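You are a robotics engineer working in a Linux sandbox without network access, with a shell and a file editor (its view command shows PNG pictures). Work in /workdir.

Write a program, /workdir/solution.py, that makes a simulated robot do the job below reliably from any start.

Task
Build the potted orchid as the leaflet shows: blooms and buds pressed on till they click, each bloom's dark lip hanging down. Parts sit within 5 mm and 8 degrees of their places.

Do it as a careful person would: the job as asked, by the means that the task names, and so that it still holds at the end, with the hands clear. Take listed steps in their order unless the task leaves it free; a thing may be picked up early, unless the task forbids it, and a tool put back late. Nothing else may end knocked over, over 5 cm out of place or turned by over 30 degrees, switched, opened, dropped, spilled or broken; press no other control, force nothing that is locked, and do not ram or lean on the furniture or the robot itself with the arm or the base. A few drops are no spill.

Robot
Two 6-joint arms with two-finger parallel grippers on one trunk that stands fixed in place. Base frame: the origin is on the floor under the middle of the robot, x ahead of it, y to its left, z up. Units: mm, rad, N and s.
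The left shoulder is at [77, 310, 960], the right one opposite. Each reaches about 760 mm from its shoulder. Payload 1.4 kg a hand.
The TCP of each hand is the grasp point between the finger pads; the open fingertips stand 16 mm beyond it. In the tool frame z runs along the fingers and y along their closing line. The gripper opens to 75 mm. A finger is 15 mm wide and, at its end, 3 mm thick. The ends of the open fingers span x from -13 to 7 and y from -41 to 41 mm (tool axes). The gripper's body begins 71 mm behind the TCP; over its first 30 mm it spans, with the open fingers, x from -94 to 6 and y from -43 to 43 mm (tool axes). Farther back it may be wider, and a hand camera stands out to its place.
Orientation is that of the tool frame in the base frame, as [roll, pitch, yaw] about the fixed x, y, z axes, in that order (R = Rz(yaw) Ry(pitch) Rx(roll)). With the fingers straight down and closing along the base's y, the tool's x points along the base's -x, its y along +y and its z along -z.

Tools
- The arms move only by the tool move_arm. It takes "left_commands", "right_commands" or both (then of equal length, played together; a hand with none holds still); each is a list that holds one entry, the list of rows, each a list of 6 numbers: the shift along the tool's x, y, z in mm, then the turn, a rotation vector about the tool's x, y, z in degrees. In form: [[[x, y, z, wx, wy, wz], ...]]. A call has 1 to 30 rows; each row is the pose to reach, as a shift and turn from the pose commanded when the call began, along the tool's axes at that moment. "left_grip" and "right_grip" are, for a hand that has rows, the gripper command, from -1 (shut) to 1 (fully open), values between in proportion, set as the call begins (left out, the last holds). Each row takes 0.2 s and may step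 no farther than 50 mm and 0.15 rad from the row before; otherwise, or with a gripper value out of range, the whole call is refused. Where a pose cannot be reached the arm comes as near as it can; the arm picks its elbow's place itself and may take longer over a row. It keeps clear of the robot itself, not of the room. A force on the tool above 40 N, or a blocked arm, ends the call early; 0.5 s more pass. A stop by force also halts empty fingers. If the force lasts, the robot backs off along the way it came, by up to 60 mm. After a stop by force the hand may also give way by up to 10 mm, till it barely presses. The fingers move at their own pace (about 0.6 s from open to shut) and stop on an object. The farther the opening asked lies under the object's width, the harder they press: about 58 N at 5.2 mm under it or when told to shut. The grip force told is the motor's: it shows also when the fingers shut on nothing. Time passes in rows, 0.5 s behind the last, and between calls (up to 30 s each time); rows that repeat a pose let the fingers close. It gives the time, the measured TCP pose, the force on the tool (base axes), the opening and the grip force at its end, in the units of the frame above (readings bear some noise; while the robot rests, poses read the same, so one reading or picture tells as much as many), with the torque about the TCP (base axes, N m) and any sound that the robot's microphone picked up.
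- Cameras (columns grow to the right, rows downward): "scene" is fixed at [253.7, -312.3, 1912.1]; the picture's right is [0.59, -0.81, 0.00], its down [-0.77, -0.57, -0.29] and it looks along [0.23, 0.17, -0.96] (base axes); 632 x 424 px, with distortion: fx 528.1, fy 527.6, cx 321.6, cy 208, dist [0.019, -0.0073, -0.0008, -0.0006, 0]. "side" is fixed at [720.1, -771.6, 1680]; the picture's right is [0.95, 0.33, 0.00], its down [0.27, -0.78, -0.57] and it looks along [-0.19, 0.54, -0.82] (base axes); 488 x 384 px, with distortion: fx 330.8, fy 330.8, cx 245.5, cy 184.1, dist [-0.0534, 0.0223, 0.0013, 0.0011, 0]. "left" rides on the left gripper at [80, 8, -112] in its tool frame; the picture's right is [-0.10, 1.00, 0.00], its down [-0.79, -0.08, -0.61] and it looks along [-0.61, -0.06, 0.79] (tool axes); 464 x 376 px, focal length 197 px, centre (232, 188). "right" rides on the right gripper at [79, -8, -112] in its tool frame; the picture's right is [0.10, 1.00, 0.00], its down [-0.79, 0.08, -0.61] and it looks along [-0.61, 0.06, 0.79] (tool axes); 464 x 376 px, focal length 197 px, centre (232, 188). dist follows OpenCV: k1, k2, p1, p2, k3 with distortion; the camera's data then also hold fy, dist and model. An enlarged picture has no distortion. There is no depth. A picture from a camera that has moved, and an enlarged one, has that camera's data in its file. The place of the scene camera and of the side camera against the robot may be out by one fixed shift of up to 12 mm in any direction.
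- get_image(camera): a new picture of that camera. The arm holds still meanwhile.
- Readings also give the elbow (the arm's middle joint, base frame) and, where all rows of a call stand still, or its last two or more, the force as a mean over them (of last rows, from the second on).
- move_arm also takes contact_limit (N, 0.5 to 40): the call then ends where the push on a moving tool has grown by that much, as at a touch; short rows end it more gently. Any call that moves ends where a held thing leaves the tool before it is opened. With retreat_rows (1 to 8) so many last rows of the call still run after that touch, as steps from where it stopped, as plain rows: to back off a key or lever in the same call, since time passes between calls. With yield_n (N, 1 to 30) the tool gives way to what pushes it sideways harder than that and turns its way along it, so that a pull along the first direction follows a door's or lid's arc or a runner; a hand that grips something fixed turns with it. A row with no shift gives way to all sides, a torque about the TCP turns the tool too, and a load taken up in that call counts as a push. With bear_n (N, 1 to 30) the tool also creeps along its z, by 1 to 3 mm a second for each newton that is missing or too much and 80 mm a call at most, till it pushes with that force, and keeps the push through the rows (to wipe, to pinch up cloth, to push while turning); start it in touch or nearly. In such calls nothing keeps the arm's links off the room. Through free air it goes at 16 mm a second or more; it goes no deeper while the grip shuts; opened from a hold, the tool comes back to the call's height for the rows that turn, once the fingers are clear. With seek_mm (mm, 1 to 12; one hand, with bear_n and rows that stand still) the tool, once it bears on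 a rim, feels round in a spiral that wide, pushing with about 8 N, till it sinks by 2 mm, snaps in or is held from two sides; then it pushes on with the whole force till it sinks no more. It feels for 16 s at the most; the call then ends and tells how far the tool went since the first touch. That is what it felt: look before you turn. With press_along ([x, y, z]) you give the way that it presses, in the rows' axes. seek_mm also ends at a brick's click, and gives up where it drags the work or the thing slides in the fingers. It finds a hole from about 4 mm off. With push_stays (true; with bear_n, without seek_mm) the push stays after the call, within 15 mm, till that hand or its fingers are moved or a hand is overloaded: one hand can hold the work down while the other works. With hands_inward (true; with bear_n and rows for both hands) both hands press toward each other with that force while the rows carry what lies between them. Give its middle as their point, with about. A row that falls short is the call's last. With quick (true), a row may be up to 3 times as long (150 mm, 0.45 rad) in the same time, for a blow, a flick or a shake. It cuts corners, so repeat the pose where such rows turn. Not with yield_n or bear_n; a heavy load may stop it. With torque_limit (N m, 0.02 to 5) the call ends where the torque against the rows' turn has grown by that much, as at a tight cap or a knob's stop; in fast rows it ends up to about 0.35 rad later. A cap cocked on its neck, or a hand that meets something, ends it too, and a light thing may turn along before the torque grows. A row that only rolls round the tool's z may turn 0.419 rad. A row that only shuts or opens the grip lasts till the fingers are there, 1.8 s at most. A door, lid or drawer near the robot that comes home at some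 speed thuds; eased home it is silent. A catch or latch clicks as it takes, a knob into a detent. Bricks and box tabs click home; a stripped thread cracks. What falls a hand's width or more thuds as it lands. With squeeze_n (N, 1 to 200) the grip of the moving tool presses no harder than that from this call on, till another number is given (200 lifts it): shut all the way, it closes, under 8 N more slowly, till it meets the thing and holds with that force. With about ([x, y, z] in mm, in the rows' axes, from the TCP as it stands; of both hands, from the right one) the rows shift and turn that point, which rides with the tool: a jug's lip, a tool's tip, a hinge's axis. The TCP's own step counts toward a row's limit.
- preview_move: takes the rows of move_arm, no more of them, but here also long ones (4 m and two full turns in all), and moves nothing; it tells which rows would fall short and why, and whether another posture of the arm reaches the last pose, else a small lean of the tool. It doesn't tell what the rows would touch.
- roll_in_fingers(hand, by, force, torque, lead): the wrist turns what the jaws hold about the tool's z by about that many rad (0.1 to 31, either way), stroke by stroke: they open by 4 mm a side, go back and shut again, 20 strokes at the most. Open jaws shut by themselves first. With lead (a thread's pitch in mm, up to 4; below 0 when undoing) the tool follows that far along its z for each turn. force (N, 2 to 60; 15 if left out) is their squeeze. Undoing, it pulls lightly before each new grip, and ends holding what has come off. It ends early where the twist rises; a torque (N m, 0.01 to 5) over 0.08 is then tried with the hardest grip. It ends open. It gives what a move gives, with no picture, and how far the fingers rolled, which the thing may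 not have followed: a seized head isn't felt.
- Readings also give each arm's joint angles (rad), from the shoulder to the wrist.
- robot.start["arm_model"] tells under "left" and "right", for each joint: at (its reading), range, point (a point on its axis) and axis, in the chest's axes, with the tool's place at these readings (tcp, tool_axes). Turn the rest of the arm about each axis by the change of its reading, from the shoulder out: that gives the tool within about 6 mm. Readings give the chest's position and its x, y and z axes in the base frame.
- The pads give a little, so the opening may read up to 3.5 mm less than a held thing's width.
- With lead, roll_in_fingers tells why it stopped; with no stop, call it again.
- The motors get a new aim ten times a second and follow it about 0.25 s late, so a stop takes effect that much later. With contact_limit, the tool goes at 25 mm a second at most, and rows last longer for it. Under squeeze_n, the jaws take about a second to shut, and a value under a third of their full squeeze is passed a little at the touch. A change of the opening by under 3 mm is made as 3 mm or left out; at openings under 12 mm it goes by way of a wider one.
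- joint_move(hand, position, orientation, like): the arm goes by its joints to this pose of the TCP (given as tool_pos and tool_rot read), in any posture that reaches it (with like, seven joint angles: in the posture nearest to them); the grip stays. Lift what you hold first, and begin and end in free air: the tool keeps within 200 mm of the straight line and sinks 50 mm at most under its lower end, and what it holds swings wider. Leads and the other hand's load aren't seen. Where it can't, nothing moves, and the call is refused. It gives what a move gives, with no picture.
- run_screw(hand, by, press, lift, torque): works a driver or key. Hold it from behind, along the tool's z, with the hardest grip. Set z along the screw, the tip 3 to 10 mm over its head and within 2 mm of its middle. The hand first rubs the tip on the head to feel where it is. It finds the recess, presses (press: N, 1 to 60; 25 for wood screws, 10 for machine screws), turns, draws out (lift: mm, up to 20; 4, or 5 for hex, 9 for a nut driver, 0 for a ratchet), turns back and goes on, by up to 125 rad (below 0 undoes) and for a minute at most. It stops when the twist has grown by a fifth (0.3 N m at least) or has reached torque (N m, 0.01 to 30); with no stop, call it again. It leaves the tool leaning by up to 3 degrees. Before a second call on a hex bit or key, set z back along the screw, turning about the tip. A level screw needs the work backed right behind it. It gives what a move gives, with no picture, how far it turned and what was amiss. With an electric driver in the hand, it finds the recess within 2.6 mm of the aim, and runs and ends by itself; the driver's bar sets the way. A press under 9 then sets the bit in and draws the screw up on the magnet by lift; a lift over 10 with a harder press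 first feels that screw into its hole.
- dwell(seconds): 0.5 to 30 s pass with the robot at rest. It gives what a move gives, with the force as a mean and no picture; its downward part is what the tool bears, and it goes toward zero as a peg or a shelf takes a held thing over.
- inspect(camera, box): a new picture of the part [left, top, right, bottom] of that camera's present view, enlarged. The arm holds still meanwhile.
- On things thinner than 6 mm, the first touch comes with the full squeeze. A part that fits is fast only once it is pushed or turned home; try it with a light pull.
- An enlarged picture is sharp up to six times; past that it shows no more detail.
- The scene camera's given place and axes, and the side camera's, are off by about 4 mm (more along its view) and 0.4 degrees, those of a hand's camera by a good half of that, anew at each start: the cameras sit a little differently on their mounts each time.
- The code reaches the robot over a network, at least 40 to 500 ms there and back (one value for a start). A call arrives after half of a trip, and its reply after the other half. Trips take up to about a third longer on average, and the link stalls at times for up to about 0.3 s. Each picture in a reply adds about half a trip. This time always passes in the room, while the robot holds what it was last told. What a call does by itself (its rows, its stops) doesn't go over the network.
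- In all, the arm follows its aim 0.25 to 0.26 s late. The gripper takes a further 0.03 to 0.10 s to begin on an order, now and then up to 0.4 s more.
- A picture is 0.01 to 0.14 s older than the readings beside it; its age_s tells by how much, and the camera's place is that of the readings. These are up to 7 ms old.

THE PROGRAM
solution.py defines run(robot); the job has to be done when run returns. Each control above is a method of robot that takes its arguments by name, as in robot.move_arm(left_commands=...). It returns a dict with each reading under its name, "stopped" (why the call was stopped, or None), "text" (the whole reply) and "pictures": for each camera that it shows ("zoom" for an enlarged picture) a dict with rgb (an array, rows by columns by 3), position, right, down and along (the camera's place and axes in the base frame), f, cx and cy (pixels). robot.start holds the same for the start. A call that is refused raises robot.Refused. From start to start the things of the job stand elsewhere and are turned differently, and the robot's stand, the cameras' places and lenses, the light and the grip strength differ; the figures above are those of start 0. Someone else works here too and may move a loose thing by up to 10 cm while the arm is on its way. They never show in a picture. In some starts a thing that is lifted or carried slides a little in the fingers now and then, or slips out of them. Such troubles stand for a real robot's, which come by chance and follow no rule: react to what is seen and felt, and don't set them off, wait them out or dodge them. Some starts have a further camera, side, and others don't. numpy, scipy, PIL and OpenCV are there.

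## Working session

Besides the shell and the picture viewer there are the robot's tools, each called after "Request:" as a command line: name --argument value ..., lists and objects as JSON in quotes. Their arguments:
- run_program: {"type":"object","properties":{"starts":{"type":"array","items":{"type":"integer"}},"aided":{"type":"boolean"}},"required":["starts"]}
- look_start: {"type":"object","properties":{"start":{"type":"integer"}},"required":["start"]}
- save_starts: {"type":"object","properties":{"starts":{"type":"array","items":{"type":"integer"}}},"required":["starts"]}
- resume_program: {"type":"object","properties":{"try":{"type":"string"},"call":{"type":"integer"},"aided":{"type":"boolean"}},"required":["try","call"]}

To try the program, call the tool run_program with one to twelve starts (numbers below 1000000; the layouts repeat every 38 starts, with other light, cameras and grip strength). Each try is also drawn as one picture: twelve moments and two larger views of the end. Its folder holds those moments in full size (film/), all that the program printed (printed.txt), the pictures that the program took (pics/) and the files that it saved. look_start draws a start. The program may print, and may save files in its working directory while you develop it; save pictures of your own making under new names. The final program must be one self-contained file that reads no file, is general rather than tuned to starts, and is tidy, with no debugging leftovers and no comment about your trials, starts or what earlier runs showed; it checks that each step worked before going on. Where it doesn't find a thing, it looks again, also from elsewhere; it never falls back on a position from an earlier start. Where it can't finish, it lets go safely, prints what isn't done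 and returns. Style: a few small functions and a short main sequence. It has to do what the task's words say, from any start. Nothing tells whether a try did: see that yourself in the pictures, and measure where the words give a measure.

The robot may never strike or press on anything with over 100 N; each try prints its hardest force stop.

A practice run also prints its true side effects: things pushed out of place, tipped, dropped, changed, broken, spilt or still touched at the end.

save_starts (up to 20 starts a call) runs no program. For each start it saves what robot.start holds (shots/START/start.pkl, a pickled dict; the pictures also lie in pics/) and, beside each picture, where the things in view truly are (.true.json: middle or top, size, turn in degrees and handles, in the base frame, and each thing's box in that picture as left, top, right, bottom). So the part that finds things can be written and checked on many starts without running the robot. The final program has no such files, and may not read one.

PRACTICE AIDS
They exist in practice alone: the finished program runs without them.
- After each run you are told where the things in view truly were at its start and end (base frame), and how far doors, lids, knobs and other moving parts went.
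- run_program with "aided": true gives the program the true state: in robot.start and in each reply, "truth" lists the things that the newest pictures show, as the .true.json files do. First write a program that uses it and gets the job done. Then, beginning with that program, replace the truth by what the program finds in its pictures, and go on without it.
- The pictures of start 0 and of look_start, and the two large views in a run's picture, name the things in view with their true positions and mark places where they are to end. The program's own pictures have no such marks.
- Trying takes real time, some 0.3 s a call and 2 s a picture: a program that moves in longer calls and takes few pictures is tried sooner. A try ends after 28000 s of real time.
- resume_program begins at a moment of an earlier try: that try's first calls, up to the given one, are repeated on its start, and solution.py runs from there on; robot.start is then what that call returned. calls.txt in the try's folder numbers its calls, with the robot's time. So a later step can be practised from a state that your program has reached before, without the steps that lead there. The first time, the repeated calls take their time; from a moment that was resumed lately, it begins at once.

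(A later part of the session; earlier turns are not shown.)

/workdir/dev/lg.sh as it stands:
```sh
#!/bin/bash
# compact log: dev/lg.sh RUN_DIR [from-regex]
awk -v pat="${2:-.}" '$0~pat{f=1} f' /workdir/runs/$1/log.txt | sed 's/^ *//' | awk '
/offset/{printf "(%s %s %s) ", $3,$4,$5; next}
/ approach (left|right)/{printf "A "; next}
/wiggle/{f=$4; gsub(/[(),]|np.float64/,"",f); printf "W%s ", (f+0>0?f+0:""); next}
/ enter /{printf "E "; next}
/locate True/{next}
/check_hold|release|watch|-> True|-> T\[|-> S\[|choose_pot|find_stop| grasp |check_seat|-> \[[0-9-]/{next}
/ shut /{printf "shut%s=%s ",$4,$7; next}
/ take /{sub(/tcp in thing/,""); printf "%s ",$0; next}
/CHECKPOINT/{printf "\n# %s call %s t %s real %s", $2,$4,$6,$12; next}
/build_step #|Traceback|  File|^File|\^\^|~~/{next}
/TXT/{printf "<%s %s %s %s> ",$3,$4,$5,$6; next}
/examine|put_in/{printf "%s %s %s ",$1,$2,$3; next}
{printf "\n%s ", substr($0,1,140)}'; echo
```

```bash
cd /workdir; cat /tmp/f11.txt | cut -c1-520 | tail -17; dev/lg.sh 041_start1 | cut -c1-420 | head -70
```

```text
START 3 [576. -93.] [520. -95.] [lle(425,-88) r2.6>380,-541] | [bbl(673,43) l1.4>415,281] |  0:r0.3 1:r0.8 2:r1.3 3:[sle(496,31) l2.6>404,125] r1.0 4:l1.7 5:l0.8 6:l0.2 7:l0.6 8:l0.3 9:l0.6 10:r0.1 11:l0.9 12:r2.9 13:[bbl(385,-284) l1.5>457,252] l0.9 14:[bbl(578,38) l1.7>346,248] l0.5 15:[bbl(329,-478) r0.4>368,113] l0.1 16:[bbl(422,-580) r0.5>413,108] l0.5 17:[bbl(507,-566) r0.9>449,204] l0.1 18*:r0.2 time 174
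START 4 [593. 111.] [470. -75.] [bbl(519,-27) l0.6>446,516] [ssp(563,-218) r0.9>598,-321] [lle(636,-43) r0.2>566,-440] | [bbl(456,-173) r1.9>539,179] |  0:r2.1 1:r2.1 2:l0.3 3:[sle(399,86) r2.6>390,-473] r0.4 4:l2.7{a103} 5:l1.2 6:l0.6 7:l1.0 8:l0.4 9:l1.2 10:l0.7 11:l0.4 12:r0.5 13:l1.2 14:l2.1 15:[bbl(386,-248) l0.9>411,374] l0.2 16:l2.3 17:[bbl(457,-246) r2.3>343,214] l0.0 18:r1.0 time 300
START 5 [473.  44.] [450. -75.] | |  0:l2.7{a90} 1:[lle(328,-23) r2.6>396,-478] r0.2 2:l2.8{a84} 3:[sle(309,-91) r2.6>417,-439] r0.3 4:l1.3 5:l1.1 6:l1.0 7:l0.9 8:l0.5 9:l1.0 10:l1.1 11:l0.8 12:r2.6{a107} 13:[bbl(219,-219) l1.2>323,307] l1.2 14:[bbl(292,-261) r0.1>286,72] l1.1 15:l1.7 16:[bbl(370,-159) l1.0>334,305] l0.1 17:[bbl(313,-475) r0.0>288,90] l0.0 18:r1.4 time 261
START 6 [594. -46.] [496. -65.] [sle(480,-23) r1.1>490,-522] | [bbl(530,49) l0.5>383,432] [bbl(521,-175) r0.9>421,167] |  0:r2.4 1:r1.7 2:r0.9 3:r0.7 4:l1.7 5:l0.8 6:l0.5 7:l0.9 8:l0.3 9:l0.9 10:l1.1 11:l1.9 12:r1.4 13:l1.6 14:[bbl(333,-248) l1.1>409,272] l0.5 15:[bbl(411,-306) r0.7>426,145] l0.4 16:r2.5 17:[bbl(353,-378) r0.9>353,120] l0.7 18:[bbu(312,-301) r0.4>381,-113] l3.2 time 165
START 7 [577. -58.] [ 490. -115.] [bbl(465,-109) r0.5>410,123] | [bbl(487,1) l0.5>470,149] |  0:r0.4 1:[lle(379,-40) l2.4>445,27] r0.7 2:r2.0 3:[sle(534,116) l0.3>438,52] r0.4 4:l2.0{a112} 5:l0.8 6:l0.4 7:l1.1 8:l0.7 9:l0.6 10:r0.4 11:l0.4 12:r1.5 13:l0.7 14:[bbl(278,-190) l0.5>463,361] l0.8 15:[bbl(334,-249) r0.5>423,114] l0.1 16:[bbl(300,-420) r0.0>339,84] l0.4 17:[bbl(308,-533) r0.0>336,-5] l0.1 18:[bbu(270,-70) l0.2>371,339] l2.4 time 201
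START 8 [595. -50.] [524. -75.] [lle(437,-64) r0.6>498,-337] | [bbl(555,-163) r1.3>410,230] |  0:r0.9 1:r1.2 2:r1.1 3:[sle(417,-132) r2.0>398,-537] r1.1 4:l2.6{a108} 5:l0.7 6:l0.4 7:l1.1 8:l0.6 9:l1.1 10:r0.1 11:[bbu(364,441) l0.2>396,54] r1.1 12:r2.3 13:l1.0 14:[bbl(587,109) l1.3>412,355] l0.6 15:[bbl(368,-364) r0.1>386,31] l0.9 16:[bbl(478,-573) r0.7>394,184] l0.6 time 152
START 9 [506. -87.] [470. -75.] | [bbl(438,22) l0.0>315,159] |  0:l2.7{a84} 1:[lle(323,-85) r2.6>284,-530] r0.4 2:r2.8{a78} 3:[sle(215,-118) l2.9>382,64] r0.4 4:l1.3 5:l1.1 6:l1.3 7:l0.9 8:l0.4 9:r0.5 10:l0.7 11:[bbu(239,-426) r1.1>305,153] l0.4 12:r2.6{a108} 13:[bbl(320,-222) l0.7>352,417] l1.2 14:[bbl(227,-291) r0.1>279,15] l0.5 15:[bbl(395,-149) l1.4>329,402] l0.1 16:[bbl(262,-353) r0.7>313,129] l0.3 17:[bbl(433,-541) r0.0>282,-7] l0.0 time 206
START 10 [520.  22.] [470. -35.] | |  0:l2.7{a90} 1:[lle(335,19) l2.6>366,72] r0.5 2:r0.8 3:l2.0 4:l2.5{a106} 5:l3.2 6:l0.9 7:l0.9 8:l0.9 9:r0.0 10:l0.8 11:l0.6 12:r2.3 13:[bbl(233,-154) l0.2>316,311] l3.4 14:[bbl(372,-189) l1.9>429,321] l1.6 15:[bbl(345,-451) r0.0>296,56] l0.4 16:[bbl(427,-452) r0.0>291,65] l0.1 18:r0.8 time 135
START 11 [615.  48.] [528. -85.] [bbl(673,-58) r1.3>398,-41] [bbl(472,-58) l0.5>451,346] | |  0:r1.5 1:[lle(432,159) r2.7>379,-438] r1.2 2:r1.2 3:l3.6{a90} 4:l2.0{a83} 5:l1.0 6:l0.2 7:l0.5 8:l0.4 9:l0.6 10:l0.9 11:r2.4 12:r3.1{a67} 13:[bbl(575,143) l0.6>432,384] l0.7 14:l2.1 15:[bbl(357,-124) l0.5>414,384] l0.2 16:r2.6 17:[bbl(505,-453) r0.3>393,57] l0.7 18*:l0.4 time 153
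START 12 [562.  36.] [470. -75.] [bbl(520,-85) l1.8>416,504] | |  0:[lle(318,17) r0.6>456,-465] r0.3 1:[lle(375,143) r1.4>450,-360] r0.4 2:l3.2{a72} 3:[sle(354,-60) r2.6>495,-296] r0.4 4:l1.8 5:l1.3 6:l0.6 7:l1.0 8:l0.5 9:l0.5 10:l1.0 11:l0.4 12:[ssp(505,-283) r0.9>517,-354] r0.2 13:[bbl(331,-126) l0.4>398,365] l1.2 14:[bbl(435,68) l1.0>359,332] l0.5 15:[bbl(323,-216) l0.7>367,357] l0.1 16:[bbl(316,-315) l1.4>379,425] l0.1 17:[bbl(345,-475) r0.0>329,80] l0.1 18:r1.0 time 155
START 13 [519.  26.] [450. -75.] [bbl(487,-106) l1.1>516,342] [lle(358,-40) r0.0>512,-286] | |  0:r2.0 1:r2.5 2:[sle(342,-106) l1.5>410,110] l0.3 3:[sle(340,28) r2.6>347,-482] r0.3 4:l1.9 5:l1.1 6:l1.0 7:l1.1 8:l0.7 9:l0.9 10:l1.1 11:l0.3 12:r2.8{a87} 13:l1.2 14:l2.6 15:[bbl(353,-279) l1.2>397,282] l0.2 16:[bbl(314,-341) r1.6>393,227] l0.3 17:[bbl(421,-489) r0.5>371,148] l0.1 18:r0.9 time 140
START 14 [608. -60.] [524. -95.] [lle(463,-76) r1.0>510,-365] | [bbl(655,50) l1.7>444,410] |  0:r0.3 1:r0.9 2:r0.6 3:[sle(616,-226) r1.2>530,-341] r1.1 4:l1.8 5:l0.8 6:l0.7 7:l0.5 8:l0.3 9:r0.1 10:l0.8 11:r2.2 12:r2.4{a77} 13:l1.2 14:[bbl(370,-297) l1.5>417,397] l0.5 15:[bbl(453,-227) r0.8>449,152] l0.2 16:[bbl(451,-427) r0.2>420,10] l0.7 17:[bbl(433,-518) r0.3>414,42] l0.1 18*:[bbu(338,359) l0.2>358,14] r0.2 time 244
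START 15 [632.  76.] [512. -65.] [bbl(643,-39) r2.6>446,260] [lle(461,19) r1.7>551,-293] [sle(441,-49) r0.8>395,-447] | |  0:r0.3 1:r1.3 2:r0.4 3:r1.1 4:l1.6 5:l1.7 6:l0.3 7:l0.7 8:l0.4 9:l0.5 10:l0.7 11:r1.6 12:r2.8{a74} 13:[bbl(427,-211) l1.0>464,418] l3.7 14:[bbl(419,-284) l1.9>473,286] l0.8 15:[bbl(434,-139) l0.9>440,368] l0.1 16:[bbl(499,-218) r1.4>429,253] l0.1 17:[bbl(552,-397) r0.5>420,73] l0.1 18:l3.7 time 201
START 16 [559. -73.] [474. -75.] [bbl(455,-115) l0.6>400,326] [lle(366,-45) r2.6>446,-367] | |  0:r1.2 1:[lle(354,90) r2.6>441,-381] r0.4 2:[sle(357,-113) l1.0>490,176] l0.3 3:[sle(345,20) l2.2>408,78] r0.4 4:l1.8 5:l1.9 6:l0.6 7:l1.0 8:l0.4 9:l0.8 10:r0.3 11:l0.4 12:r2.5 13:[bbl(468,82) l1.3>402,306] l1.2 14:[bbl(555,60) l1.9>394,336] l0.8 15:[bbl(315,-393) r0.0>321,34] l0.3 16:[bbl(433,-501) r0.0>325,41] l0.3 17:[bbl(363,-503) r0.8>329,-13] l0.1 18:[bbu(315,-577) r0.4>374,-286] r1.1 time 208
START 17 [523.  44.] [470. -75.] [bbl(477,-87) l0.9>458,443] [lle(367,-27) r2.6>468,-216] | [bbl(615,-97) r1.1>323,-31] |  0:r2.2 1:[lle(366,109) r1.9>456,-218] r0.4 2:l2.9{a78} 3:[sle(349,-96) r2.7>465,-498] r0.4 4:l2.0{a71} 5:l1.2 6:l0.6 7:l1.0 8:l0.4 9:l0.7 10:l1.1 11:r1.2 12:r2.5 13:l1.2 14:l2.0 15:l1.7 16:[bbl(287,-251) r0.6>326,-8] l0.3 17:[bbl(413,-521) r0.5>400,115] l0.6 18:l2.0 time 201
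START 18 [555. -23.] [450. -75.] [lle(367,-34) r2.7>490,-517] | |  0:r0.3 1:r0.4 2:[sle(349,35) l2.6>443,109] l0.3 3:[sle(346,-101) r2.6>332,-512] r0.3 4:l1.9 5:l1.6 6:l1.0 7:l0.8 8:l0.5 9:r0.0 10:l0.7 11:l0.3 12:r2.7{a103} 13:[bbl(586,95) l0.7>387,340] l1.2 14:[bbl(348,-261) r0.6>346,197] l1.1 15:[bbl(347,-338) r0.8>384,206] l0.2 16:[bbl(417,-487) r0.0>329,2] l0.3 17:[bbl(421,-187) r1.7>382,231] l0.3 18:r1.3 time 250
START 19 [527.  58.] [ 478. -115.] [bbl(492,-89) l0.8>499,319] | |  0:l2.8{a90} 1:[lle(379,-34) r2.6>455,-469] r0.2 2:l0.3 3:[sle(329,-109) r2.6>452,-514] r0.4 4:l2.1 5:l0.7 6:l1.1 7:l0.7 8:l0.4 9:l0.6 10:l0.7 11:r1.4 12:r2.8{a74} 13:[bbl(315,187) l0.7>377,219] l0.7 14:l1.7 15:[bbl(410,-254) l1.7>403,444] l0.1 16:[bbl(313,-316) r1.6>386,239] l0.3 17:[bbl(328,-527) r0.0>335,68] l0.3 18*:l1.3 time 188

# c_prepare call 0 t 0 real 0
[2|9] search 
# c_calibrate call 11 t 9 real 31
[11|9] calibrate 
# c_place_pot call 59 t 170 real 139
[59|170] place_pot 
[59|170] move_aside long leaf@[472 -32 768] S[ 491. -465.  740.] [59|170] examine right A E shut35=14.5 [69|220] take right long leaf  [-7.8  0.1 42.8] z [ 0.5   0.01 -0.87] y [-0.    1.    0.01] tilt 27 
[71|223] lay_down right T[ 491. -465.  740.] E 
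[78|240] move_aside short leaf@[ 540 -103  749] S[ 540. -423.  742.] [78|240] examine right A E shut35=13.1 [90|266] take right short leaf  [-9.7 -1.2 41.3] z [ 0.58  0.   -0.81] y [-0.  1.  0.] tilt 8 
[92|269] lay_down right T[ 540. -423.  742.] E 
[99|285] move_aside short leaf@[511  26 749] S[ 632. -453.  742.] [99|285] examine right A E shut35=13.2 [110|311] take right short leaf  [-5.3  1.4 34.4] z [ 1.    0.01 -0.1 ] y [-0.01  1.    0.  ] tilt 57 
[112|314] lay_down right T[ 632. -453.  742.] E 
[117|327] drag_pot A A E shut40=61.9 
# c_make_room call 141 t 382 real 391
[141|382] make_room 
[141|382] -> [inf] cpu 7.2 
[141|382] move_aside bloom@[697 -39 751] [141|382] examine right 
[148|421] move_aside bloom@[692 -40 752] S[422. 451. 740.] [148|421] examine left 
[155|453] -> [inf] cpu 5.7 
[155|453] move_aside bloom@[698 -39 751] [155|453] examine right 
# c_build_step00 call 162 t 487 real 548[162|487] examine right A E shut35=13.1 [173|531] take right long leaf  [-10.3   1.6  37.7] z [ 0.91  0.01 -0.41] y [-0.    1.    0.01] tilt 48 [176|539] put_in right (2.5 44.6 6.4deg) A (0.4 26.5 0.8deg) W (0.2 19.5 1.1deg) W4 (0.8 3.4 2.5deg) W2 (1.1 1.1 1.9deg) (0.0 -0.0 2.3deg) 
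# c_build_step01 call 199 t 581 real 622[199|580] examine right A E shut35=13.1 [209|603] take right long leaf  [-3.5  0.6 37.7] z [-0.42 -0.   -0.91] y [-0. -1.  0.] tilt 42 [212|611] put_in right (2.4 34.1 2.0deg) A (1.5 26.6 0.8deg) W (7.2 23.7 2.7deg) A (2.0 27.8 2.8deg) W (2.0 23.7 3.6deg) W (0.5 14.2 2.2deg) W2 (0.1 0.9 1.4deg) (0.3 1.5 2.3deg) 
# c_build_step02 call 239 t 652 real 682[239|652] examine right A E shut35=13.0 [250|677] take right short leaf  [-10.2   0.5  38.8] z [ 0.95  0.   -0.31] y [-0.  1. -0.] tilt 46 
[252|679] hand_over right S[547. -79. 796.] 
[252|679] find_meeting right S[547. -79. 796.] 
[252|679] TROUBLE the hands can't pass a short leaf on 
build_step: the hands can't pass a short leaf on 
[252|679] free_hands 
[255|689] find_spare_place right 
[255|689] lay_down right T[ 462. -464.  742.] E 
[261|716] search [270|716] examine right A E shut35=13.2 [281|749] take right short leaf  [-7.7  0.5 37.6] z [ 0.87 -0.01 -0.5 ] y [ 0.01  1.   -0.  ] tilt 33 [284|757] put_in right 
[287|765] locate False pot 0.83 [ 2.2  1.4 -3.5 -0.   0.  -0.7] short leaf 0.40 [ 0.  0.  0. -0. -0.  0.] (2.7 42.5 5.6deg) A (0.6 25.8 0.1deg) W (0.4 18.1 1.6deg) W4 
[300|790] locate False pot 0.88 [-1.   1.2 -0.8  0.  -0.  -0.3] short leaf 0.38 [-0.  0.  0. -0. -0. -0.] 
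[303|797] locate False pot 0.64 [ 0.7 -0.2 -0.3 -0.  -0.   0.2] short leaf 0.14 [0. 0. 0. 0. 0. 0.] (0.7 7.0 0.2deg) 
[304|802] TROUBLE the short leaf isn't seen at its seat 
build_step: the short leaf isn't seen at its seat 
[304|802] free_hands 
[307|810] find_spare_place right 
[307|810] lay_down right T[ 461. -456.  742.] E 
[313|836] search 
[322|836] move_aside short leaf@[ 505 -452  749] S[510. 124. 742.] [322|836] examine right A E shut35=13.1 [333|877] take right short leaf  [-5.4  0.9 28.3] z [ 0.99 -0.   -0.1 ] y [0.   1.   0.01] tilt 55 
[335|880] lay_down right T[510. 124. 742.] E [342|898] examine left A E shut35=13.0 [354|932] take left short leaf  [-9.2  0.1 36.7] z [ 0.91 -0.01 -0.41] y [ 0.01  1.   -0.  ] tilt 40 [357|940] put_in left (1.6 40.2 4.0deg) A (2.7 27.8 0.8deg) A (1.3 26.0 0.7deg) W (3.7 21.2 0.8deg) (5.1 32.8 1.3deg) A (2.3 27.5 0.8deg) W (0.5 18.4 0.6deg) W4 (0.8 2.0 2.4deg) W2 (1.1 -0.9 1.9deg) (0.1 -0.7 2.1deg) 
# c_build_step03 call 397 t 1008 real 993
[397|1007] move_aside short leaf@[ 546 -374  749] S[ 486. -448.  742.] [397|1007] examine right A E shut35=13.1 [408|1034] take right short leaf  [-1.2  0.2 31.3] z [ 0.11 -0.   -0.99] y [ 0. -1.  0.] tilt 21 
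[410|1036] lay_down right T[ 486. -448.  742.] E [417|1052] examine right A E shut35=13.0 [428|1074] take right short leaf  [-4.9  3.3 40.8] z [-0.31  0.01 -0.95] y [ 0.   -1.   -0.01] tilt 44 [433|1091] put_in right (1.4 41.3 1.3deg) A (2.5 27.5 0.9deg) A (0.8 26.9 0.8deg) W (1.4 15.8 0.1deg) W2 (1.3 1.4 1.1deg) (0.5 0.5 2.1deg) 
# c_build_step04 call 455 t 1126 real 1085[455|1126] examine left A E shut45=9.2 [467|1155] take left tall spike  [ 0.8 35.5  5.9] z [ 0.    0.67 -0.75] y [-1.  0.  0.] tilt 42 
[469|1158] hand_over left S[520. -64. 782.] 
[469|1158] find_meeting left S[520. -64. 782.] 
[469|1158] -> [T[460.  87. 877.],2090] cpu 0.5 A E shut45=5.0 [484|1197] take right tall spike  [ -5.1 103.2   5.8] z [-0.46 -0.53 -0.71] y [-0.72 -0.24  0.65] tilt 45 [488|1206] put_in right (5.3 52.9 0.9deg) A (1.0 38.1 0.2deg) W (1.3 31.5 0.7deg) W4 (0.9 20.6 0.5deg) W2 (0.9 4.2 0.4deg) W2 (1.0 0.2 1.0deg) (0.2 0.2 0.6deg) 
# c_build_step05 call 514 t 1248 real 1190[514|1247] examine left A E shut20=42.2 [525|1275] take left bloom  [-2.   2.3 17.2] z [ 0.36 -0.2  -0.91] y [-0.49 -0.87 -0.  ] tilt 26 [530|1298] put_in left (3.3 24.8 0.6deg) A (0.3 11.5 0.6deg) W (0.6 6.5 1.4deg) W (0.4 1.7 2.1deg) 
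[542|1320] pinch #5 bloom bloom@[508 -26 894] 0 
[546|1333] locate False tall spike 0.55 [-0.4  1.   1.  -0.7 -0.6 -0.1] bloom 0.29 [-0.3  1.1 -0.8 -0.7 -0.5 -0.1] A E <heard: snap  > shut34=26.3 
[552|1349] -> [right] cpu 1.9 (0.1 -0.1 1.9deg) 
# c_build_step06 call 556 t 1354 real 1289[556|1354] examine left A E shut20=42.6 [569|1388] take left bloom  [-1.5 -1.  20.4] z [-0.1  -0.02 -1.  ] y [ 0.17 -0.98  0.  ] tilt 6 [575|1413] put_in left (0.7 25.7 0.6deg) A (1.5 11.6 0.3deg) W (0.6 7.8 1.1deg) W (0.3 2.7 0.2deg) 
[590|1443] pinch #6 bloom bloom@[507 -46 947] 0 A E <heard: snap  > shut34=25.2 
[599|1465] -> [right] cpu 1.5 (0.5 0.0 1.1deg) 
# c_build_step07 call 603 t 1471 real 1384[603|1470] examine left A E shut20=42.2 [615|1504] take left bloom  [-3.   0.8 18.9] z [ 0.3  -0.11 -0.95] y [-0.34 -0.94  0.  ] tilt 20 [619|1522] put_in left (1.4 31.6 0.4deg) A (1.1 11.6 0.5deg) W (0.1 4.3 1.5deg) W (0.1 2.3 3.0deg) 
[634|1552] pinch #7 bloom bloom@[513   9 938] 0 A E <heard: snap  > shut34=25.4 
[645|1579] -> [right] cpu 1.3 (0.4 0.6 1.4deg) 
# c_build_step08 call 649 t 1585 real 1496[649|1584] examine left A E shut20=42.2 [660|1614] take left bloom  [-0.6 -0.5 17.6] z [ 0.09  0.04 -0.99] y [-0.35  0.94  0.01] tilt 5 [666|1640] put_in left (3.1 30.0 7.1deg) A (1.8 11.5 0.3deg) A (0.2 9.8 0.1deg) W (0.9 8.4 1.4deg) W (0.7 4.1 0.5deg) 
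[685|1676] pinch #8 bloom bloom@[512  13 995] 0 A E <heard: snap  > shut34=26.6 
[695|1700] -> [right] cpu 0.5 (0.3 0.6 1.2deg) 
# c_build_step09 call 699 t 1706 real 1626[699|1705] examine left A E shut20=42.0 [710|1735] take left bloom  [-4.7  1.  14.5] z [ 0.43 -0.25 -0.87] y [-0.5  -0.87  0.  ] tilt 31 [714|1751] put_in left (7.2 25.3 0.6deg) A (1.6 10.0 1.1deg) A (1.3 9.8 0.4deg) W (0.3 3.8 0.9deg) 
[731|1783] pinch #9 bloom bloom@[516  60 964] 0 A E <heard: snap  > shut34=27.8 
[742|1813] -> [right] cpu 1.5 (0.2 0.0 1.0deg) 
# c_build_step10 call 746 t 1818 real 1758[746|1818] examine left A E shut20=42.6 [756|1844] take left bloom  [-0.7 -0.3 22.9] z [-0. -0. -1.] y [-0.64  0.77 -0.  ] tilt 2 [761|1863] put_in left (1.1 27.8 0.8deg) A (1.6 10.7 0.4deg) A (1.0 9.6 0.7deg) W (0.5 7.4 0.9deg) W (0.5 2.3 0.6deg) 
[778|1893] pinch #10 bloom bloom@[ 521   85 1015] 0 A E <heard: snap  > shut34=26.4 
[789|1922] -> [right] cpu 0.5 (0.1 0.8 1.2deg) 
# c_build_step11 call 793 t 1927 real 1887[793|1927] examine right A E shut25=14.4 [804|1960] take right bud  [ 8.5 -0.9 24.7] z [-0.5  -0.01 -0.87] y [-0.01  1.   -0.01] tilt 52 [809|1980] put_in right (2.7 29.9 1.7deg) A (2.0 12.1 0.7deg) A (0.3 11.4 0.1deg) W (3.1 9.4 1.7deg) (10.0 11.5 0.2deg) A (1.5 10.6 0.8deg) W (1.1 6.3 1.0deg) W (0.4 1.8 0.4deg) 
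```

```bash
cd /workdir; dev/lg.sh 041_start1 c_build_step17 | cut -c1-260 | head -40; grep -n -A14 "make_room" runs/041_start1/log.txt | grep -a "locate\|examine\|move_aside" | head; sed -n '/c_make_room/,/c_build_step00/p' runs/041_start1/log.txt | cut -c1-150
```

```text
# c_build_step17 call 1223 t 3020 real 3112
[1223|3020] -> [inf] cpu 7.4 
[1223|3020] move_aside bloom@[697 -39 751] [1223|3020] examine right 
[1230|3054] TROUBLE no hand gets hold of a bloom 
build_step: no hand gets hold of a bloom 
[1230|3054] free_hands 
[1232|3064] search 
[1241|3064] -> [inf] cpu 5.8 
[1241|3064] move_aside bloom@[693 -39 750] [1241|3064] examine right 
[1246|3089] TROUBLE no hand gets hold of a bloom 
build_step: no hand gets hold of a bloom 
[1246|3089] free_hands 
[1248|3099] search 
[1257|3099] -> [inf] cpu 5.6 
[1257|3099] move_aside bloom@[693 -39 750] [1257|3099] examine right 
[1262|3125] TROUBLE no hand gets hold of a bloom 
build_step: no hand gets hold of a bloom 
[1262|3125] free_hands 
[1264|3135] search 
[1273|3135] -> [inf] cpu 7.5 
[1273|3135] move_aside bloom@[697 -39 751] [1273|3135] examine right 
[1278|3162] TROUBLE no hand gets hold of a bloom 
build_step: no hand gets hold of a bloom 
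[1278|3162] free_hands 
[1280|3173] search 
[1289|3173] -> [inf] cpu 5.8 
[1289|3173] move_aside bloom@[693 -39 750] [1289|3173] examine right 
[1294|3198] TROUBLE no hand gets hold of a bloom 
build_step: no hand gets hold of a bloom 
[1294|3198] free_hands 
[1296|3208] search 
[1305|3208] -> [inf] cpu 5.9 
[1305|3208] move_aside bloom@[693 -39 750] [1305|3208] examine right 
[1310|3233] TROUBLE no hand gets hold of a bloom 
build_step: no hand gets hold of a bloom 
[1310|3233] free_hands 
[1312|3244] search 
[1321|3244] -> [inf] cpu 7.8 
[1321|3244] move_aside bloom@[697 -39 751] [1321|3244] examine right 
74- [141|382] move_aside bloom@[697 -39 751]
75-  [141|382] examine right bloom@[697 -39 751]
76-   [148|421] locate True bloom 0.96 [  6.7   5.7   5.4  15.1 -29.7   5.7]
79- [148|421] move_aside bloom@[692 -40 752] S[422. 451. 740.]
80-  [148|421] examine left bloom@[692 -40 752] T[685. -35. 764.]
81-   [155|453] locate True bloom 0.86 [-4.2 -4.3 -1.7  0.2  0.2 -0.4]
84- [155|453] move_aside bloom@[698 -39 751]
85-  [155|453] examine right bloom@[698 -39 751]
CHECKPOINT c_make_room call 141 t 382 pics 46 cpu 75 real 391
[141|382] make_room
 [141|382] find_stopover bloom@[697 -39 751] S[ 515. -216.  949.]
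  [141|382] -> [inf] cpu 7.2
 [141|382] move_aside bloom@[697 -39 751]
  [141|382] examine right bloom@[697 -39 751]
   [148|421] locate True bloom 0.96 [  6.7   5.7   5.4  15.1 -29.7   5.7]
 [148|421] find_stopover bloom@[692 -40 752] S[ 515. -216.  949.]
  [148|421] -> [2.4,S[422. 451. 740.]] cpu 6.6
 [148|421] move_aside bloom@[692 -40 752] S[422. 451. 740.]
  [148|421] examine left bloom@[692 -40 752] T[685. -35. 764.]
   [155|453] locate True bloom 0.86 [-4.2 -4.3 -1.7  0.2  0.2 -0.4]
 [155|453] find_stopover bloom@[698 -39 751] S[ 515. -216.  949.]
  [155|453] -> [inf] cpu 5.7
 [155|453] move_aside bloom@[698 -39 751]
  [155|453] examine right bloom@[698 -39 751]
   [162|487] locate True bloom 0.95 [ 4.2  4.5  1.7 -0.2 -0.2  0.4]
CHECKPOINT c_build_step00 call 162 t 487 pics 52 cpu 129 real 548
```

```bash
cd /workdir; dev/lg.sh 041_start0 | grep -a -v "^\[[0-9|]*\] \(-> \|pinch\|lay_down\|free_hands\|find_spare\|find_meeting\|hand_over\)" | cut -c1-330 | head -120
```

```text
# c_prepare call 0 t 0 real 0
[2|9] search 
# c_calibrate call 11 t 9 real 33
[11|9] calibrate 
# c_place_pot call 62 t 180 real 145
[62|180] place_pot 
[62|180] move_aside long leaf@[472 -90 768] S[ 541. -298.  740.] [62|180] examine right A E shut35=13.7 [74|239] take right long leaf  [-8.4  0.1 40.3] z [ 0.91  0.   -0.4 ] y [-0.  1.  0.] tilt 63 
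[81|257] move_aside short leaf@[ 452 -157  768] S[ 436. -518.  742.] [81|257] examine right A E shut35=13.0 [93|287] take right short leaf  [-9.  -0.  36.2] z [ 0.86  0.   -0.5 ] y [-0.  1. -0.] tilt 56 
[100|304] drag_pot A A E shut40=50.0 
[115|337] locate False pot 0.33 [ 0.  0.  0. -0.  0. -0.] 
[118|344] TROUBLE the pot isn't where it was 
place_pot: the pot isn't where it was 
[119|351] search 
[128|351] place_pot 
[128|351] drag_pot A A E shut40=61.9 
# c_make_room call 151 t 427 real 469
[151|426] make_room 
[151|426] move_aside bloom@[ 519 -245  750] S[434. -68. 768.] [151|426] examine right A E shut20=42.1 [161|461] take right bloom  [ 1.4 -2.1 24.5] z [ 0.06  0.3  -0.95] y [-0.98  0.17 -0.01] tilt 17 
[168|476] move_aside bloom@[ 659 -160  750] S[ 450. -273.  748.] [168|476] examine right A E shut20=42.1 [180|516] take right bloom  [-1.3 -0.6 20.8] z [ 0.55 -0.21 -0.81] y [ 0.35  0.94 -0.  ] tilt 36 
# c_build_step00 call 187 t 533 real 616[187|532] examine right A E shut35=13.3 [199|581] take right long leaf  [-9.1  0.2 40.3] z [ 0.91  0.   -0.41] y [-0.  1. -0.] tilt 63 [202|591] put_in right (3.0 38.5 3.3deg) A (2.1 27.0 2.7deg) A (3.1 28.2 17.6deg) A (3.1 25.1 20.3deg) A (3.9 26.9 1.7deg) A (1.0 31.5 2.3deg) A 
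[236|656] locate False pot 0.82 [ 0.8 -0.2  0.1  0.  -0.   0. ] long leaf 0.41 [-0.  0.  0. -0. -0. -0.] (1.9 23.5 5.7deg) A (2.6 28.2 0.8deg) A (0.9 26.4 2.2deg) W (1.5 18.1 1.7deg) W4 (3.4 3.2 4.3deg) W2 (4.1 -2.4 0.7deg) (0.1 -1.5 1.2deg) 
# c_build_step01 call 264 t 707 real 769[264|706] examine right A E shut35=14.4 [275|736] take right long leaf  [-0.1 -1.7 33. ] z [-0.11 -0.01 -0.99] y [-0.01 -1.    0.01] tilt 25 [280|751] put_in right (4.7 34.1 2.2deg) A (3.1 29.5 0.9deg) A (1.4 27.4 1.7deg) W (2.1 21.4 2.9deg) W4 (4.9 21.2 3.7deg) (7.9 32.2 5.5deg) (7.9 32.2
[303|792] TROUBLE a place is beyond the right arm's reach 
build_step: a place is beyond the right arm's reach 
[312|830] search 
[321|830] move_aside long leaf@[ 568 -286  755] S[ 532. -389.  750.] [321|830] examine right A E shut35=4.3 [333|870] take right long leaf  [-1.7 10.2 25.1] z [-0.01 -0.81  0.59] y [ 1.   -0.01  0.  ] tilt 48 
[340|884] move_aside long leaf@[ 560 -334  754] S[ 559. -614.  740.] [340|884] examine right A E shut35=7.6 [353|926] take right long leaf  [47.8 10.6 53.8] z [ 0.4  -0.92  0.01] y [-0.02 -0.    1.  ] tilt 29 
[360|944] move_aside long leaf@[ 619 -599  758] S[ 543. -432.  740.] [360|944] examine right 
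[364|958] locate False long leaf 0.00 [ 0.  0. -0.  0.  0. -0.] 
[364|958] find_stray long leaf [] 
[364|958] TROUBLE a long leaf isn't where it was 
build_step: a long leaf isn't where it was 
[365|965] search 
[385|981] sweep long leaf 
[394|1007] find_stray long leaf [] 
[411|1048] find_stray long leaf [] 
[416|1062] find_stray long leaf [] 
[418|1066] find_stray long leaf [] 
[425|1084] find_stray long leaf [] 
[427|1094] find_stray long leaf [] 
[431|1103] find_stray long leaf [] 
[445|1132] TROUBLE no long leaf is left on the table 
build_step: no long leaf is left on the table 
[448|1146] search 
[468|1163] sweep long leaf 
[496|1224] find_stray long leaf [] 
[500|1233] find_stray long leaf [] 
[508|1258] find_stray long leaf [] 
[516|1275] TROUBLE no long leaf is left on the table 
build_step: no long leaf is left on the table 
[518|1289] search 
[538|1305] sweep long leaf 
[549|1335] find_stray long leaf [] 
[565|1365] find_stray long leaf [] 
[572|1382] find_stray long leaf [] 
[574|1385] find_stray long leaf [] 
[579|1400] find_stray long leaf [] 
[587|1418] find_stray long leaf [] 
[595|1432] TROUBLE no long leaf is left on the table 
build_step: no long leaf is left on the table 
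[597|1446] search 
[617|1462] sweep long leaf 
[627|1494] find_stray long leaf [] 
[646|1544] find_stray long leaf [] 
[648|1546] find_stray long leaf [] 
[655|1562] find_stray long leaf [] 
[660|1576] find_stray long leaf [] 
[668|1598] find_stray long leaf [] 
[676|1613] TROUBLE no long leaf is left on the table 
build_step: no long leaf is left on the table 
[679|1626] search 
[699|1643] sweep long leaf 
[708|1669] find_stray long leaf [] 
[712|1678] find_stray long leaf [] 
[726|1712] move_aside long leaf@[ 739 -323  755] [726|1712] examine right 
[730|1726] locate False long leaf 0.13 [ 0.  0. -0.  0. -0.  0.] 
[730|1726] find_stray long leaf [] 
[730|1726] TROUBLE no hand gets hold of a long leaf 
build_step: no hand gets hold of a long leaf 
[732|1740] search 
[752|1756] sweep long leaf 
[763|1785] find_stray long leaf [] 
[784|1828] find_stray long leaf [] 
[788|1836] find_stray long leaf [] 
[798|1867] find_stray long leaf [] 
[806|1881] TROUBLE no long leaf is left on the table 
build_step: no long leaf is left on the table 
# c_build_step02 call 806 t 1881 real 1582[806|1881] examine right A E shut35=13.0 [817|1902] take right short leaf  [-9.5 -0.7 35.8] z [ 0.87  0.01 -0.5 ] y [-0.01  1.    0.  ] tilt 34 [820|1912] put_in right (2.8 39.7 4.1deg) A (1.3 27.3 1.3deg) W (0.5 15.8 1.1deg) W2 (1.1 0.9 2.0deg) (0.4 1.3 3.9deg) 
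# c_build_step03 call 840 t 1949 real 1650
[840|1949] move_aside short leaf@[486 -25 759] S[ 618. -243.  742.] [840|1949] examine right A E shut35=32.4 [853|1987] take right short leaf  [33.2 -0.3 59.9] z [-0.41 -0.   -0.91] y [ 0. -1.  0.] tilt 34 
# c_build_step04 call 941 t 2148 real 1862[941|2148] examine left A E shut45=8.3 [954|2175] take left tall spike  [-43.3 116.2  12.5] z [ 0.72 -0.19 -0.67] y [0.26 0.97 0.01] tilt 48 [958|2192] put_in left (1.8 50.5 0.6deg) A (0.7 38.0 0.5deg) W (1.3 33.9 0.4deg) W4 (0.4 19.6 4.2deg) W2 (1.3 -0.6 2.0deg) (0.1 -0.4 1.0deg) 
# c_build_step05 call 981 t 2232 real 1947[981|2231] examine left A E shut20=42.5 [992|2260] take left bloom  [-0.1  0.6 22.4] z [-0.01 -0.   -1.  ] y [-0.64  0.76  0.  ] tilt 1 [997|2281] put_in left (4.5 29.5 1.0deg) A (2.0 10.8 0.3deg) A (0.5 10.4 0.3deg) W (0.6 8.1 2.4deg) W (0.5 4.1 0.3deg) 
# c_build_step06 call 1031 t 2348 real 2068[1031|2348] examine left A E shut20=0.0 
[1044|2383] TROUBLE the fingers missed a bloom 
build_step: the fingers missed a bloom 
[1046|2395] search [1066|2410] examine left A E shut20=41.8 [1077|2444] take left bloom  [ 0.1 -0.4 19.4] z [-0.1   0.   -0.99] y [-0. -1. -0.] tilt 6 [1081|2458] put_in left (0.7 30.1 0.5deg) A (0.2 12.5 0.2deg) W (0.4 5.8 0.8deg) W (0.6 1.8 0.6deg) 
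[1099|2495] locate False tall spike 0.38 [ 0.   0.4 -1.4 -0.2 -0.3 -0.2] bloom 0.62 [ 0.6  0.5 -1.7  0.1  0.3  0.3] A E <heard: snap  > shut34=25.2 
# c_build_step07 call 1110 t 2520 real 2255[1110|2520] examine left A E shut20=42.5 [1122|2553] take left bloom  [-3.5 -0.9 19. ] z [-0. -0. -1.] y [ 0.17 -0.98  0.  ] tilt 1 [1127|2573] put_in left (1.1 28.8 1.0deg) A (0.8 12.3 0.6deg) W (0.7 5.9 1.2deg) W (0.7 2.3 3.1deg) 
# c_build_step08 call 1157 t 2638 real 2386[1157|2638] examine left A E shut20=42.5 [1167|2666] take left bloom  [-0.3 -0.2 20. ] z [ 0.29  0.11 -0.95] y [-0.35  0.94  0.  ] tilt 17 [1173|2690] put_in left (1.5 30.3 0.8deg) A (2.6 12.3 0.5deg) A (0.4 11.4 0.4deg) W (0.4 4.8 0.8deg) W (0.5 2.1 1.2deg) 
# c_build_step09 call 1205 t 2753 real 2504[1205|2753] examine right A E shut20=41.8 [1215|2781] take right bloom  [ 1.4 -1.7 18.8] z [ 0.   -0.01 -1.  ] y [-0.    1.   -0.01] tilt 1 [1221|2805] put_in right (3.5 32.3 1.4deg) A (0.5 11.7 0.2deg) W (1.0 9.1 0.6deg) W (0.2 7.1 1.0deg) W (0.2 2.2 1.3deg) 
[1238|2838] TROUBLE no hand gets to pinch the bloom 
[1238|2838] TROUBLE no hand gets to pinch the bloom 
[1238|2838] TROUBLE no hand gets to pinch the bloom 
[1238|2838] ease_off [right,left] #9 bloom T[ 525. -128.  780.] (0.2 2.2 1.3deg) (0.1 2.1 0.7deg) (0.4 1.8 0.8deg) (0.3 1.9 1.7deg) (0.1 2.1 2.3deg) (0.3 2.5 4.1deg) 
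# c_build_step10 call 1272 t 2905 real 2662[1272|2905] examine left A E shut20=42.1 [1284|2946] take left bloom  [-5.5  4.9 19.7] z [ 0.65 -0.37 -0.66] y [-0.5  -0.87  0.  ] tilt 27 [1288|2962] put_in left (1.9 28.1 1.0deg) A (2.7 11.6 0.1deg) A (0.6 10.9 0.3deg) W (0.3 6.9 1.0deg) W (0.3 2.3 1.3deg) 
# c_build_step11 call 1321 t 3029 real 2801[1321|3028] examine right A E shut25=14.4 [1333|3071] take right bud  [ 7.8 -1.1 25. ] z [-0.59 -0.   -0.81] y [-0.  1. -0.] tilt 44 [1336|3080] put_in right (1.8 26.1 0.4deg) A (2.9 9.9 0.5deg) A (0.2 11.3 0.1deg) W (6.1 2.9 1.2deg) (11.5 17.3 2.1deg) A (0.8 11.1 0.2deg) W (1.8 8.2 1.3
[1371|3145] locate False tall spike 0.72 [ 0.2  0.9  0.8  0.4 -0.9 -0.2] bud 0.42 [ 1.9 -0.1 -0.5 -0.6 -0.8 -0.2] A E <heard: snap  > shut34=33.1 
# c_build_step12 call 1382 t 3170 real 2970
[1382|3169] move_aside short spike@[ 749 -428  759] S[ 542. -504.  754.] [1382|3169] examine right A E shut45=8.3 [1394|3208] take right short spike  [ 20.2 162.2  12.4] z [ 0.72 -0.2  -0.67] y [0.26 0.96 0.  ] tilt 48 
[1504|3400] TROUBLE the short spike doesn't go in 
build_step: the short spike doesn't go in 
[1513|3433] search [1533|3447] examine right A E shut45=5.4 [1544|3477] take right short spike  [  9.  105.   10.6] z [ 0.3  -0.16 -0.94] y [-0.86  0.38 -0.34] tilt 21 [1548|3489] put_in right (1.8 52.0 0.3deg) A (0.3 40.0 0.5deg) W (3.6 34.5 1.3deg) (4.6 45.8 1.3deg) A (0.5 41.5 0.4deg) W (3.3 34.5 1.2deg) (4.4 47.3 1.3deg) A (
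# c_build_step13 call 1597 t 3570 real 3393[1597|3569] examine left A E shut20=42.5 [1609|3600] take left bloom  [-1.9  1.8 18.9] z [ 0.16 -0.13 -0.98] y [-0.64 -0.77  0.  ] tilt 12 [1614|3627] put_in left (6.0 29.4 1.8deg) A (1.1 11.3 0.7deg) W (2.1 9.5 4.4deg) W (5.1 9.6 3.4deg) (5.7 14.6 3.5deg) A (3.1 12.0 0.6deg) A (0.8 10.
# c_build_step14 call 1663 t 3726 real 3565[1663|3725] examine left A E shut20=42.5 [1673|3752] take left bloom  [-4.6 -1.3 24.6] z [ 0.55  0.2  -0.81] y [-0.34  0.94  0.  ] tilt 35 [1678|3776] put_in left (3.2 31.4 1.2deg) A (1.2 12.6 0.4deg) W (0.9 5.7 0.6deg) W (0.3 2.0 1.0deg) 
# c_build_step15 call 1707 t 3843 real 3707
[1707|3842] move_aside bloom@[ 434 -375  758] S[395. 117. 740.] [1707|3842] examine right A E shut20=42.5 [1721|3891] take right bloom  [-0.6  0.7 21.1] z [ 0.47 -0.17 -0.87] y [0.34 0.94 0.  ] tilt 30 
# c_build_step16 call 1780 t 4040 real 3911[1780|4040] examine right A E shut20=41.8 [1793|4079] take right bloom  [ 6.1  2.  23.3] z [-0.51  0.01 -0.86] y [0.   1.   0.01] tilt 30 [1798|4100] put_in right (3.3 28.1 1.0deg) A (0.3 11.0 0.4deg) W (4.0 9.0 3.1deg) (7.1 17.2 0.8deg) A (2.3 10.4 0.4deg) A (0.7 10.2 0.6deg) W (3.7 9.
# c_build_step17 call 1856 t 4209 real 4102
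[1856|4208] move_aside bloom@[ 470 -590  750] S[431.  39. 768.] [1856|4208] examine right A E shut20=42.1 [1867|4246] take right bloom  [-2.3 -0.5 20.2] z [ 0.32 -0.39 -0.87] y [ 0.77  0.64 -0.01] tilt 30 
```

```bash
cd /workdir; ls; ls dev dev/src; ls -d */ | head; ls -dt tries/* runs/* 2>/dev/null | head -8; cat dev/lg.sh
```

```text
__pycache__
dev
pics
runs
shots
solution.py
start0
dev:
004_zoom.json
004_zoom.png
006_zoom.json
006_zoom.png
009_zoom.json
009_zoom.png
012_zoom.json
012_zoom.png
016_zoom.json
016_zoom.png
an1.py
an2.py
an3.py
an4.py
an5.py
an6.py
an7.py
an8.py
an9.py
armerr.py
armerr5.pkl
bloom.pkl
build.sh
common.py
debug.py
devarm.py
e1.py
e2.py
e3.py
e4.py
e5.py
e6.py
e7.py
ed.py
f1.py
f10.py
f11.py
f12.py
f13.py
f2.py
f3.py
f4.py
f5.py
f6.py
f7.py
f8.py
f9.py
fitbloom.py
fitfinger.py
fitleaf.py
fitpot.py
fitpot2.py
fitspike.py
g1.py
g10.py
g2.py
g3.py
g4.py
g5.py
g6.py
g7.py
g8.py
g9.py
hook.py
kin0.py
lag.py
layout0.pkl
layout1.pkl
layout10.pkl
layout11.pkl
layout12.pkl
layout13.pkl
layout14.pkl
layout15.pkl
layout16.pkl
layout17.pkl
layout18.pkl
layout19.pkl
layout2.pkl
layout3.pkl
layout4.pkl
layout5.pkl
layout6.pkl
layout7.pkl
layout8.pkl
layout9.pkl
lg.sh
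mock.py
mont.py
near.py
off.py
pegs.py
replay.py
show.py
spike_short.pkl
spike_tall.pkl
src
src040
src041
states.py
stats.py
t1.py
t2.py
t3.py
t4.py
t5.py
t6.py
t7.py
tmp.pkl
tr.py
tr2.py
track.py
x1.py
x10.py
x11.py
x12.py
x2.py
x3.py
x4.py
x5.py
x6.py
x7.py
x8.py
x8b.py
x9.py

dev/src:
a_geom.py
b_models.py
c_vision.py
d_find.py
e_arm.py
f_space.py
g_cell.py
h_plan.py
i_look.py
j_hand.py
k_main.py
__pycache__/
dev/
pics/
runs/
shots/
start0/
runs/041_start0
runs/041_start1
runs/041_start14
runs/041_start6
runs/040_start3
runs/040_start10
runs/040_start1
runs/040_start12
#!/bin/bash
# compact log: dev/lg.sh RUN_DIR [from-regex]
awk -v pat="${2:-.}" '$0~pat{f=1} f' /workdir/runs/$1/log.txt | sed 's/^ *//' | awk '
/offset/{printf "(%s %s %s) ", $3,$4,$5; next}
/ approach (left|right)/{printf "A "; next}
/wiggle/{f=$4; gsub(/[(),]|np.float64/,"",f); printf "W%s ", (f+0>0?f+0:""); next}
/ enter /{printf "E "; next}
/locate True/{next}
/check_hold|release|watch|-> True|-> T\[|-> S\[|choose_pot|find_stop| grasp |check_seat|-> \[[0-9-]/{next}
/ shut /{printf "shut%s=%s ",$4,$7; next}
/ take /{sub(/tcp in thing/,""); printf "%s ",$0; next}
/CHECKPOINT/{printf "\n# %s call %s t %s real %s", $2,$4,$6,$12; next}
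/build_step #|Traceback|  File|^File|\^\^|~~/{next}
/TXT/{printf "<%s %s %s %s> ",$3,$4,$5,$6; next}
/examine|put_in/{printf "%s %s %s ",$1,$2,$3; next}
{printf "\n%s ", substr($0,1,140)}'; echo
```

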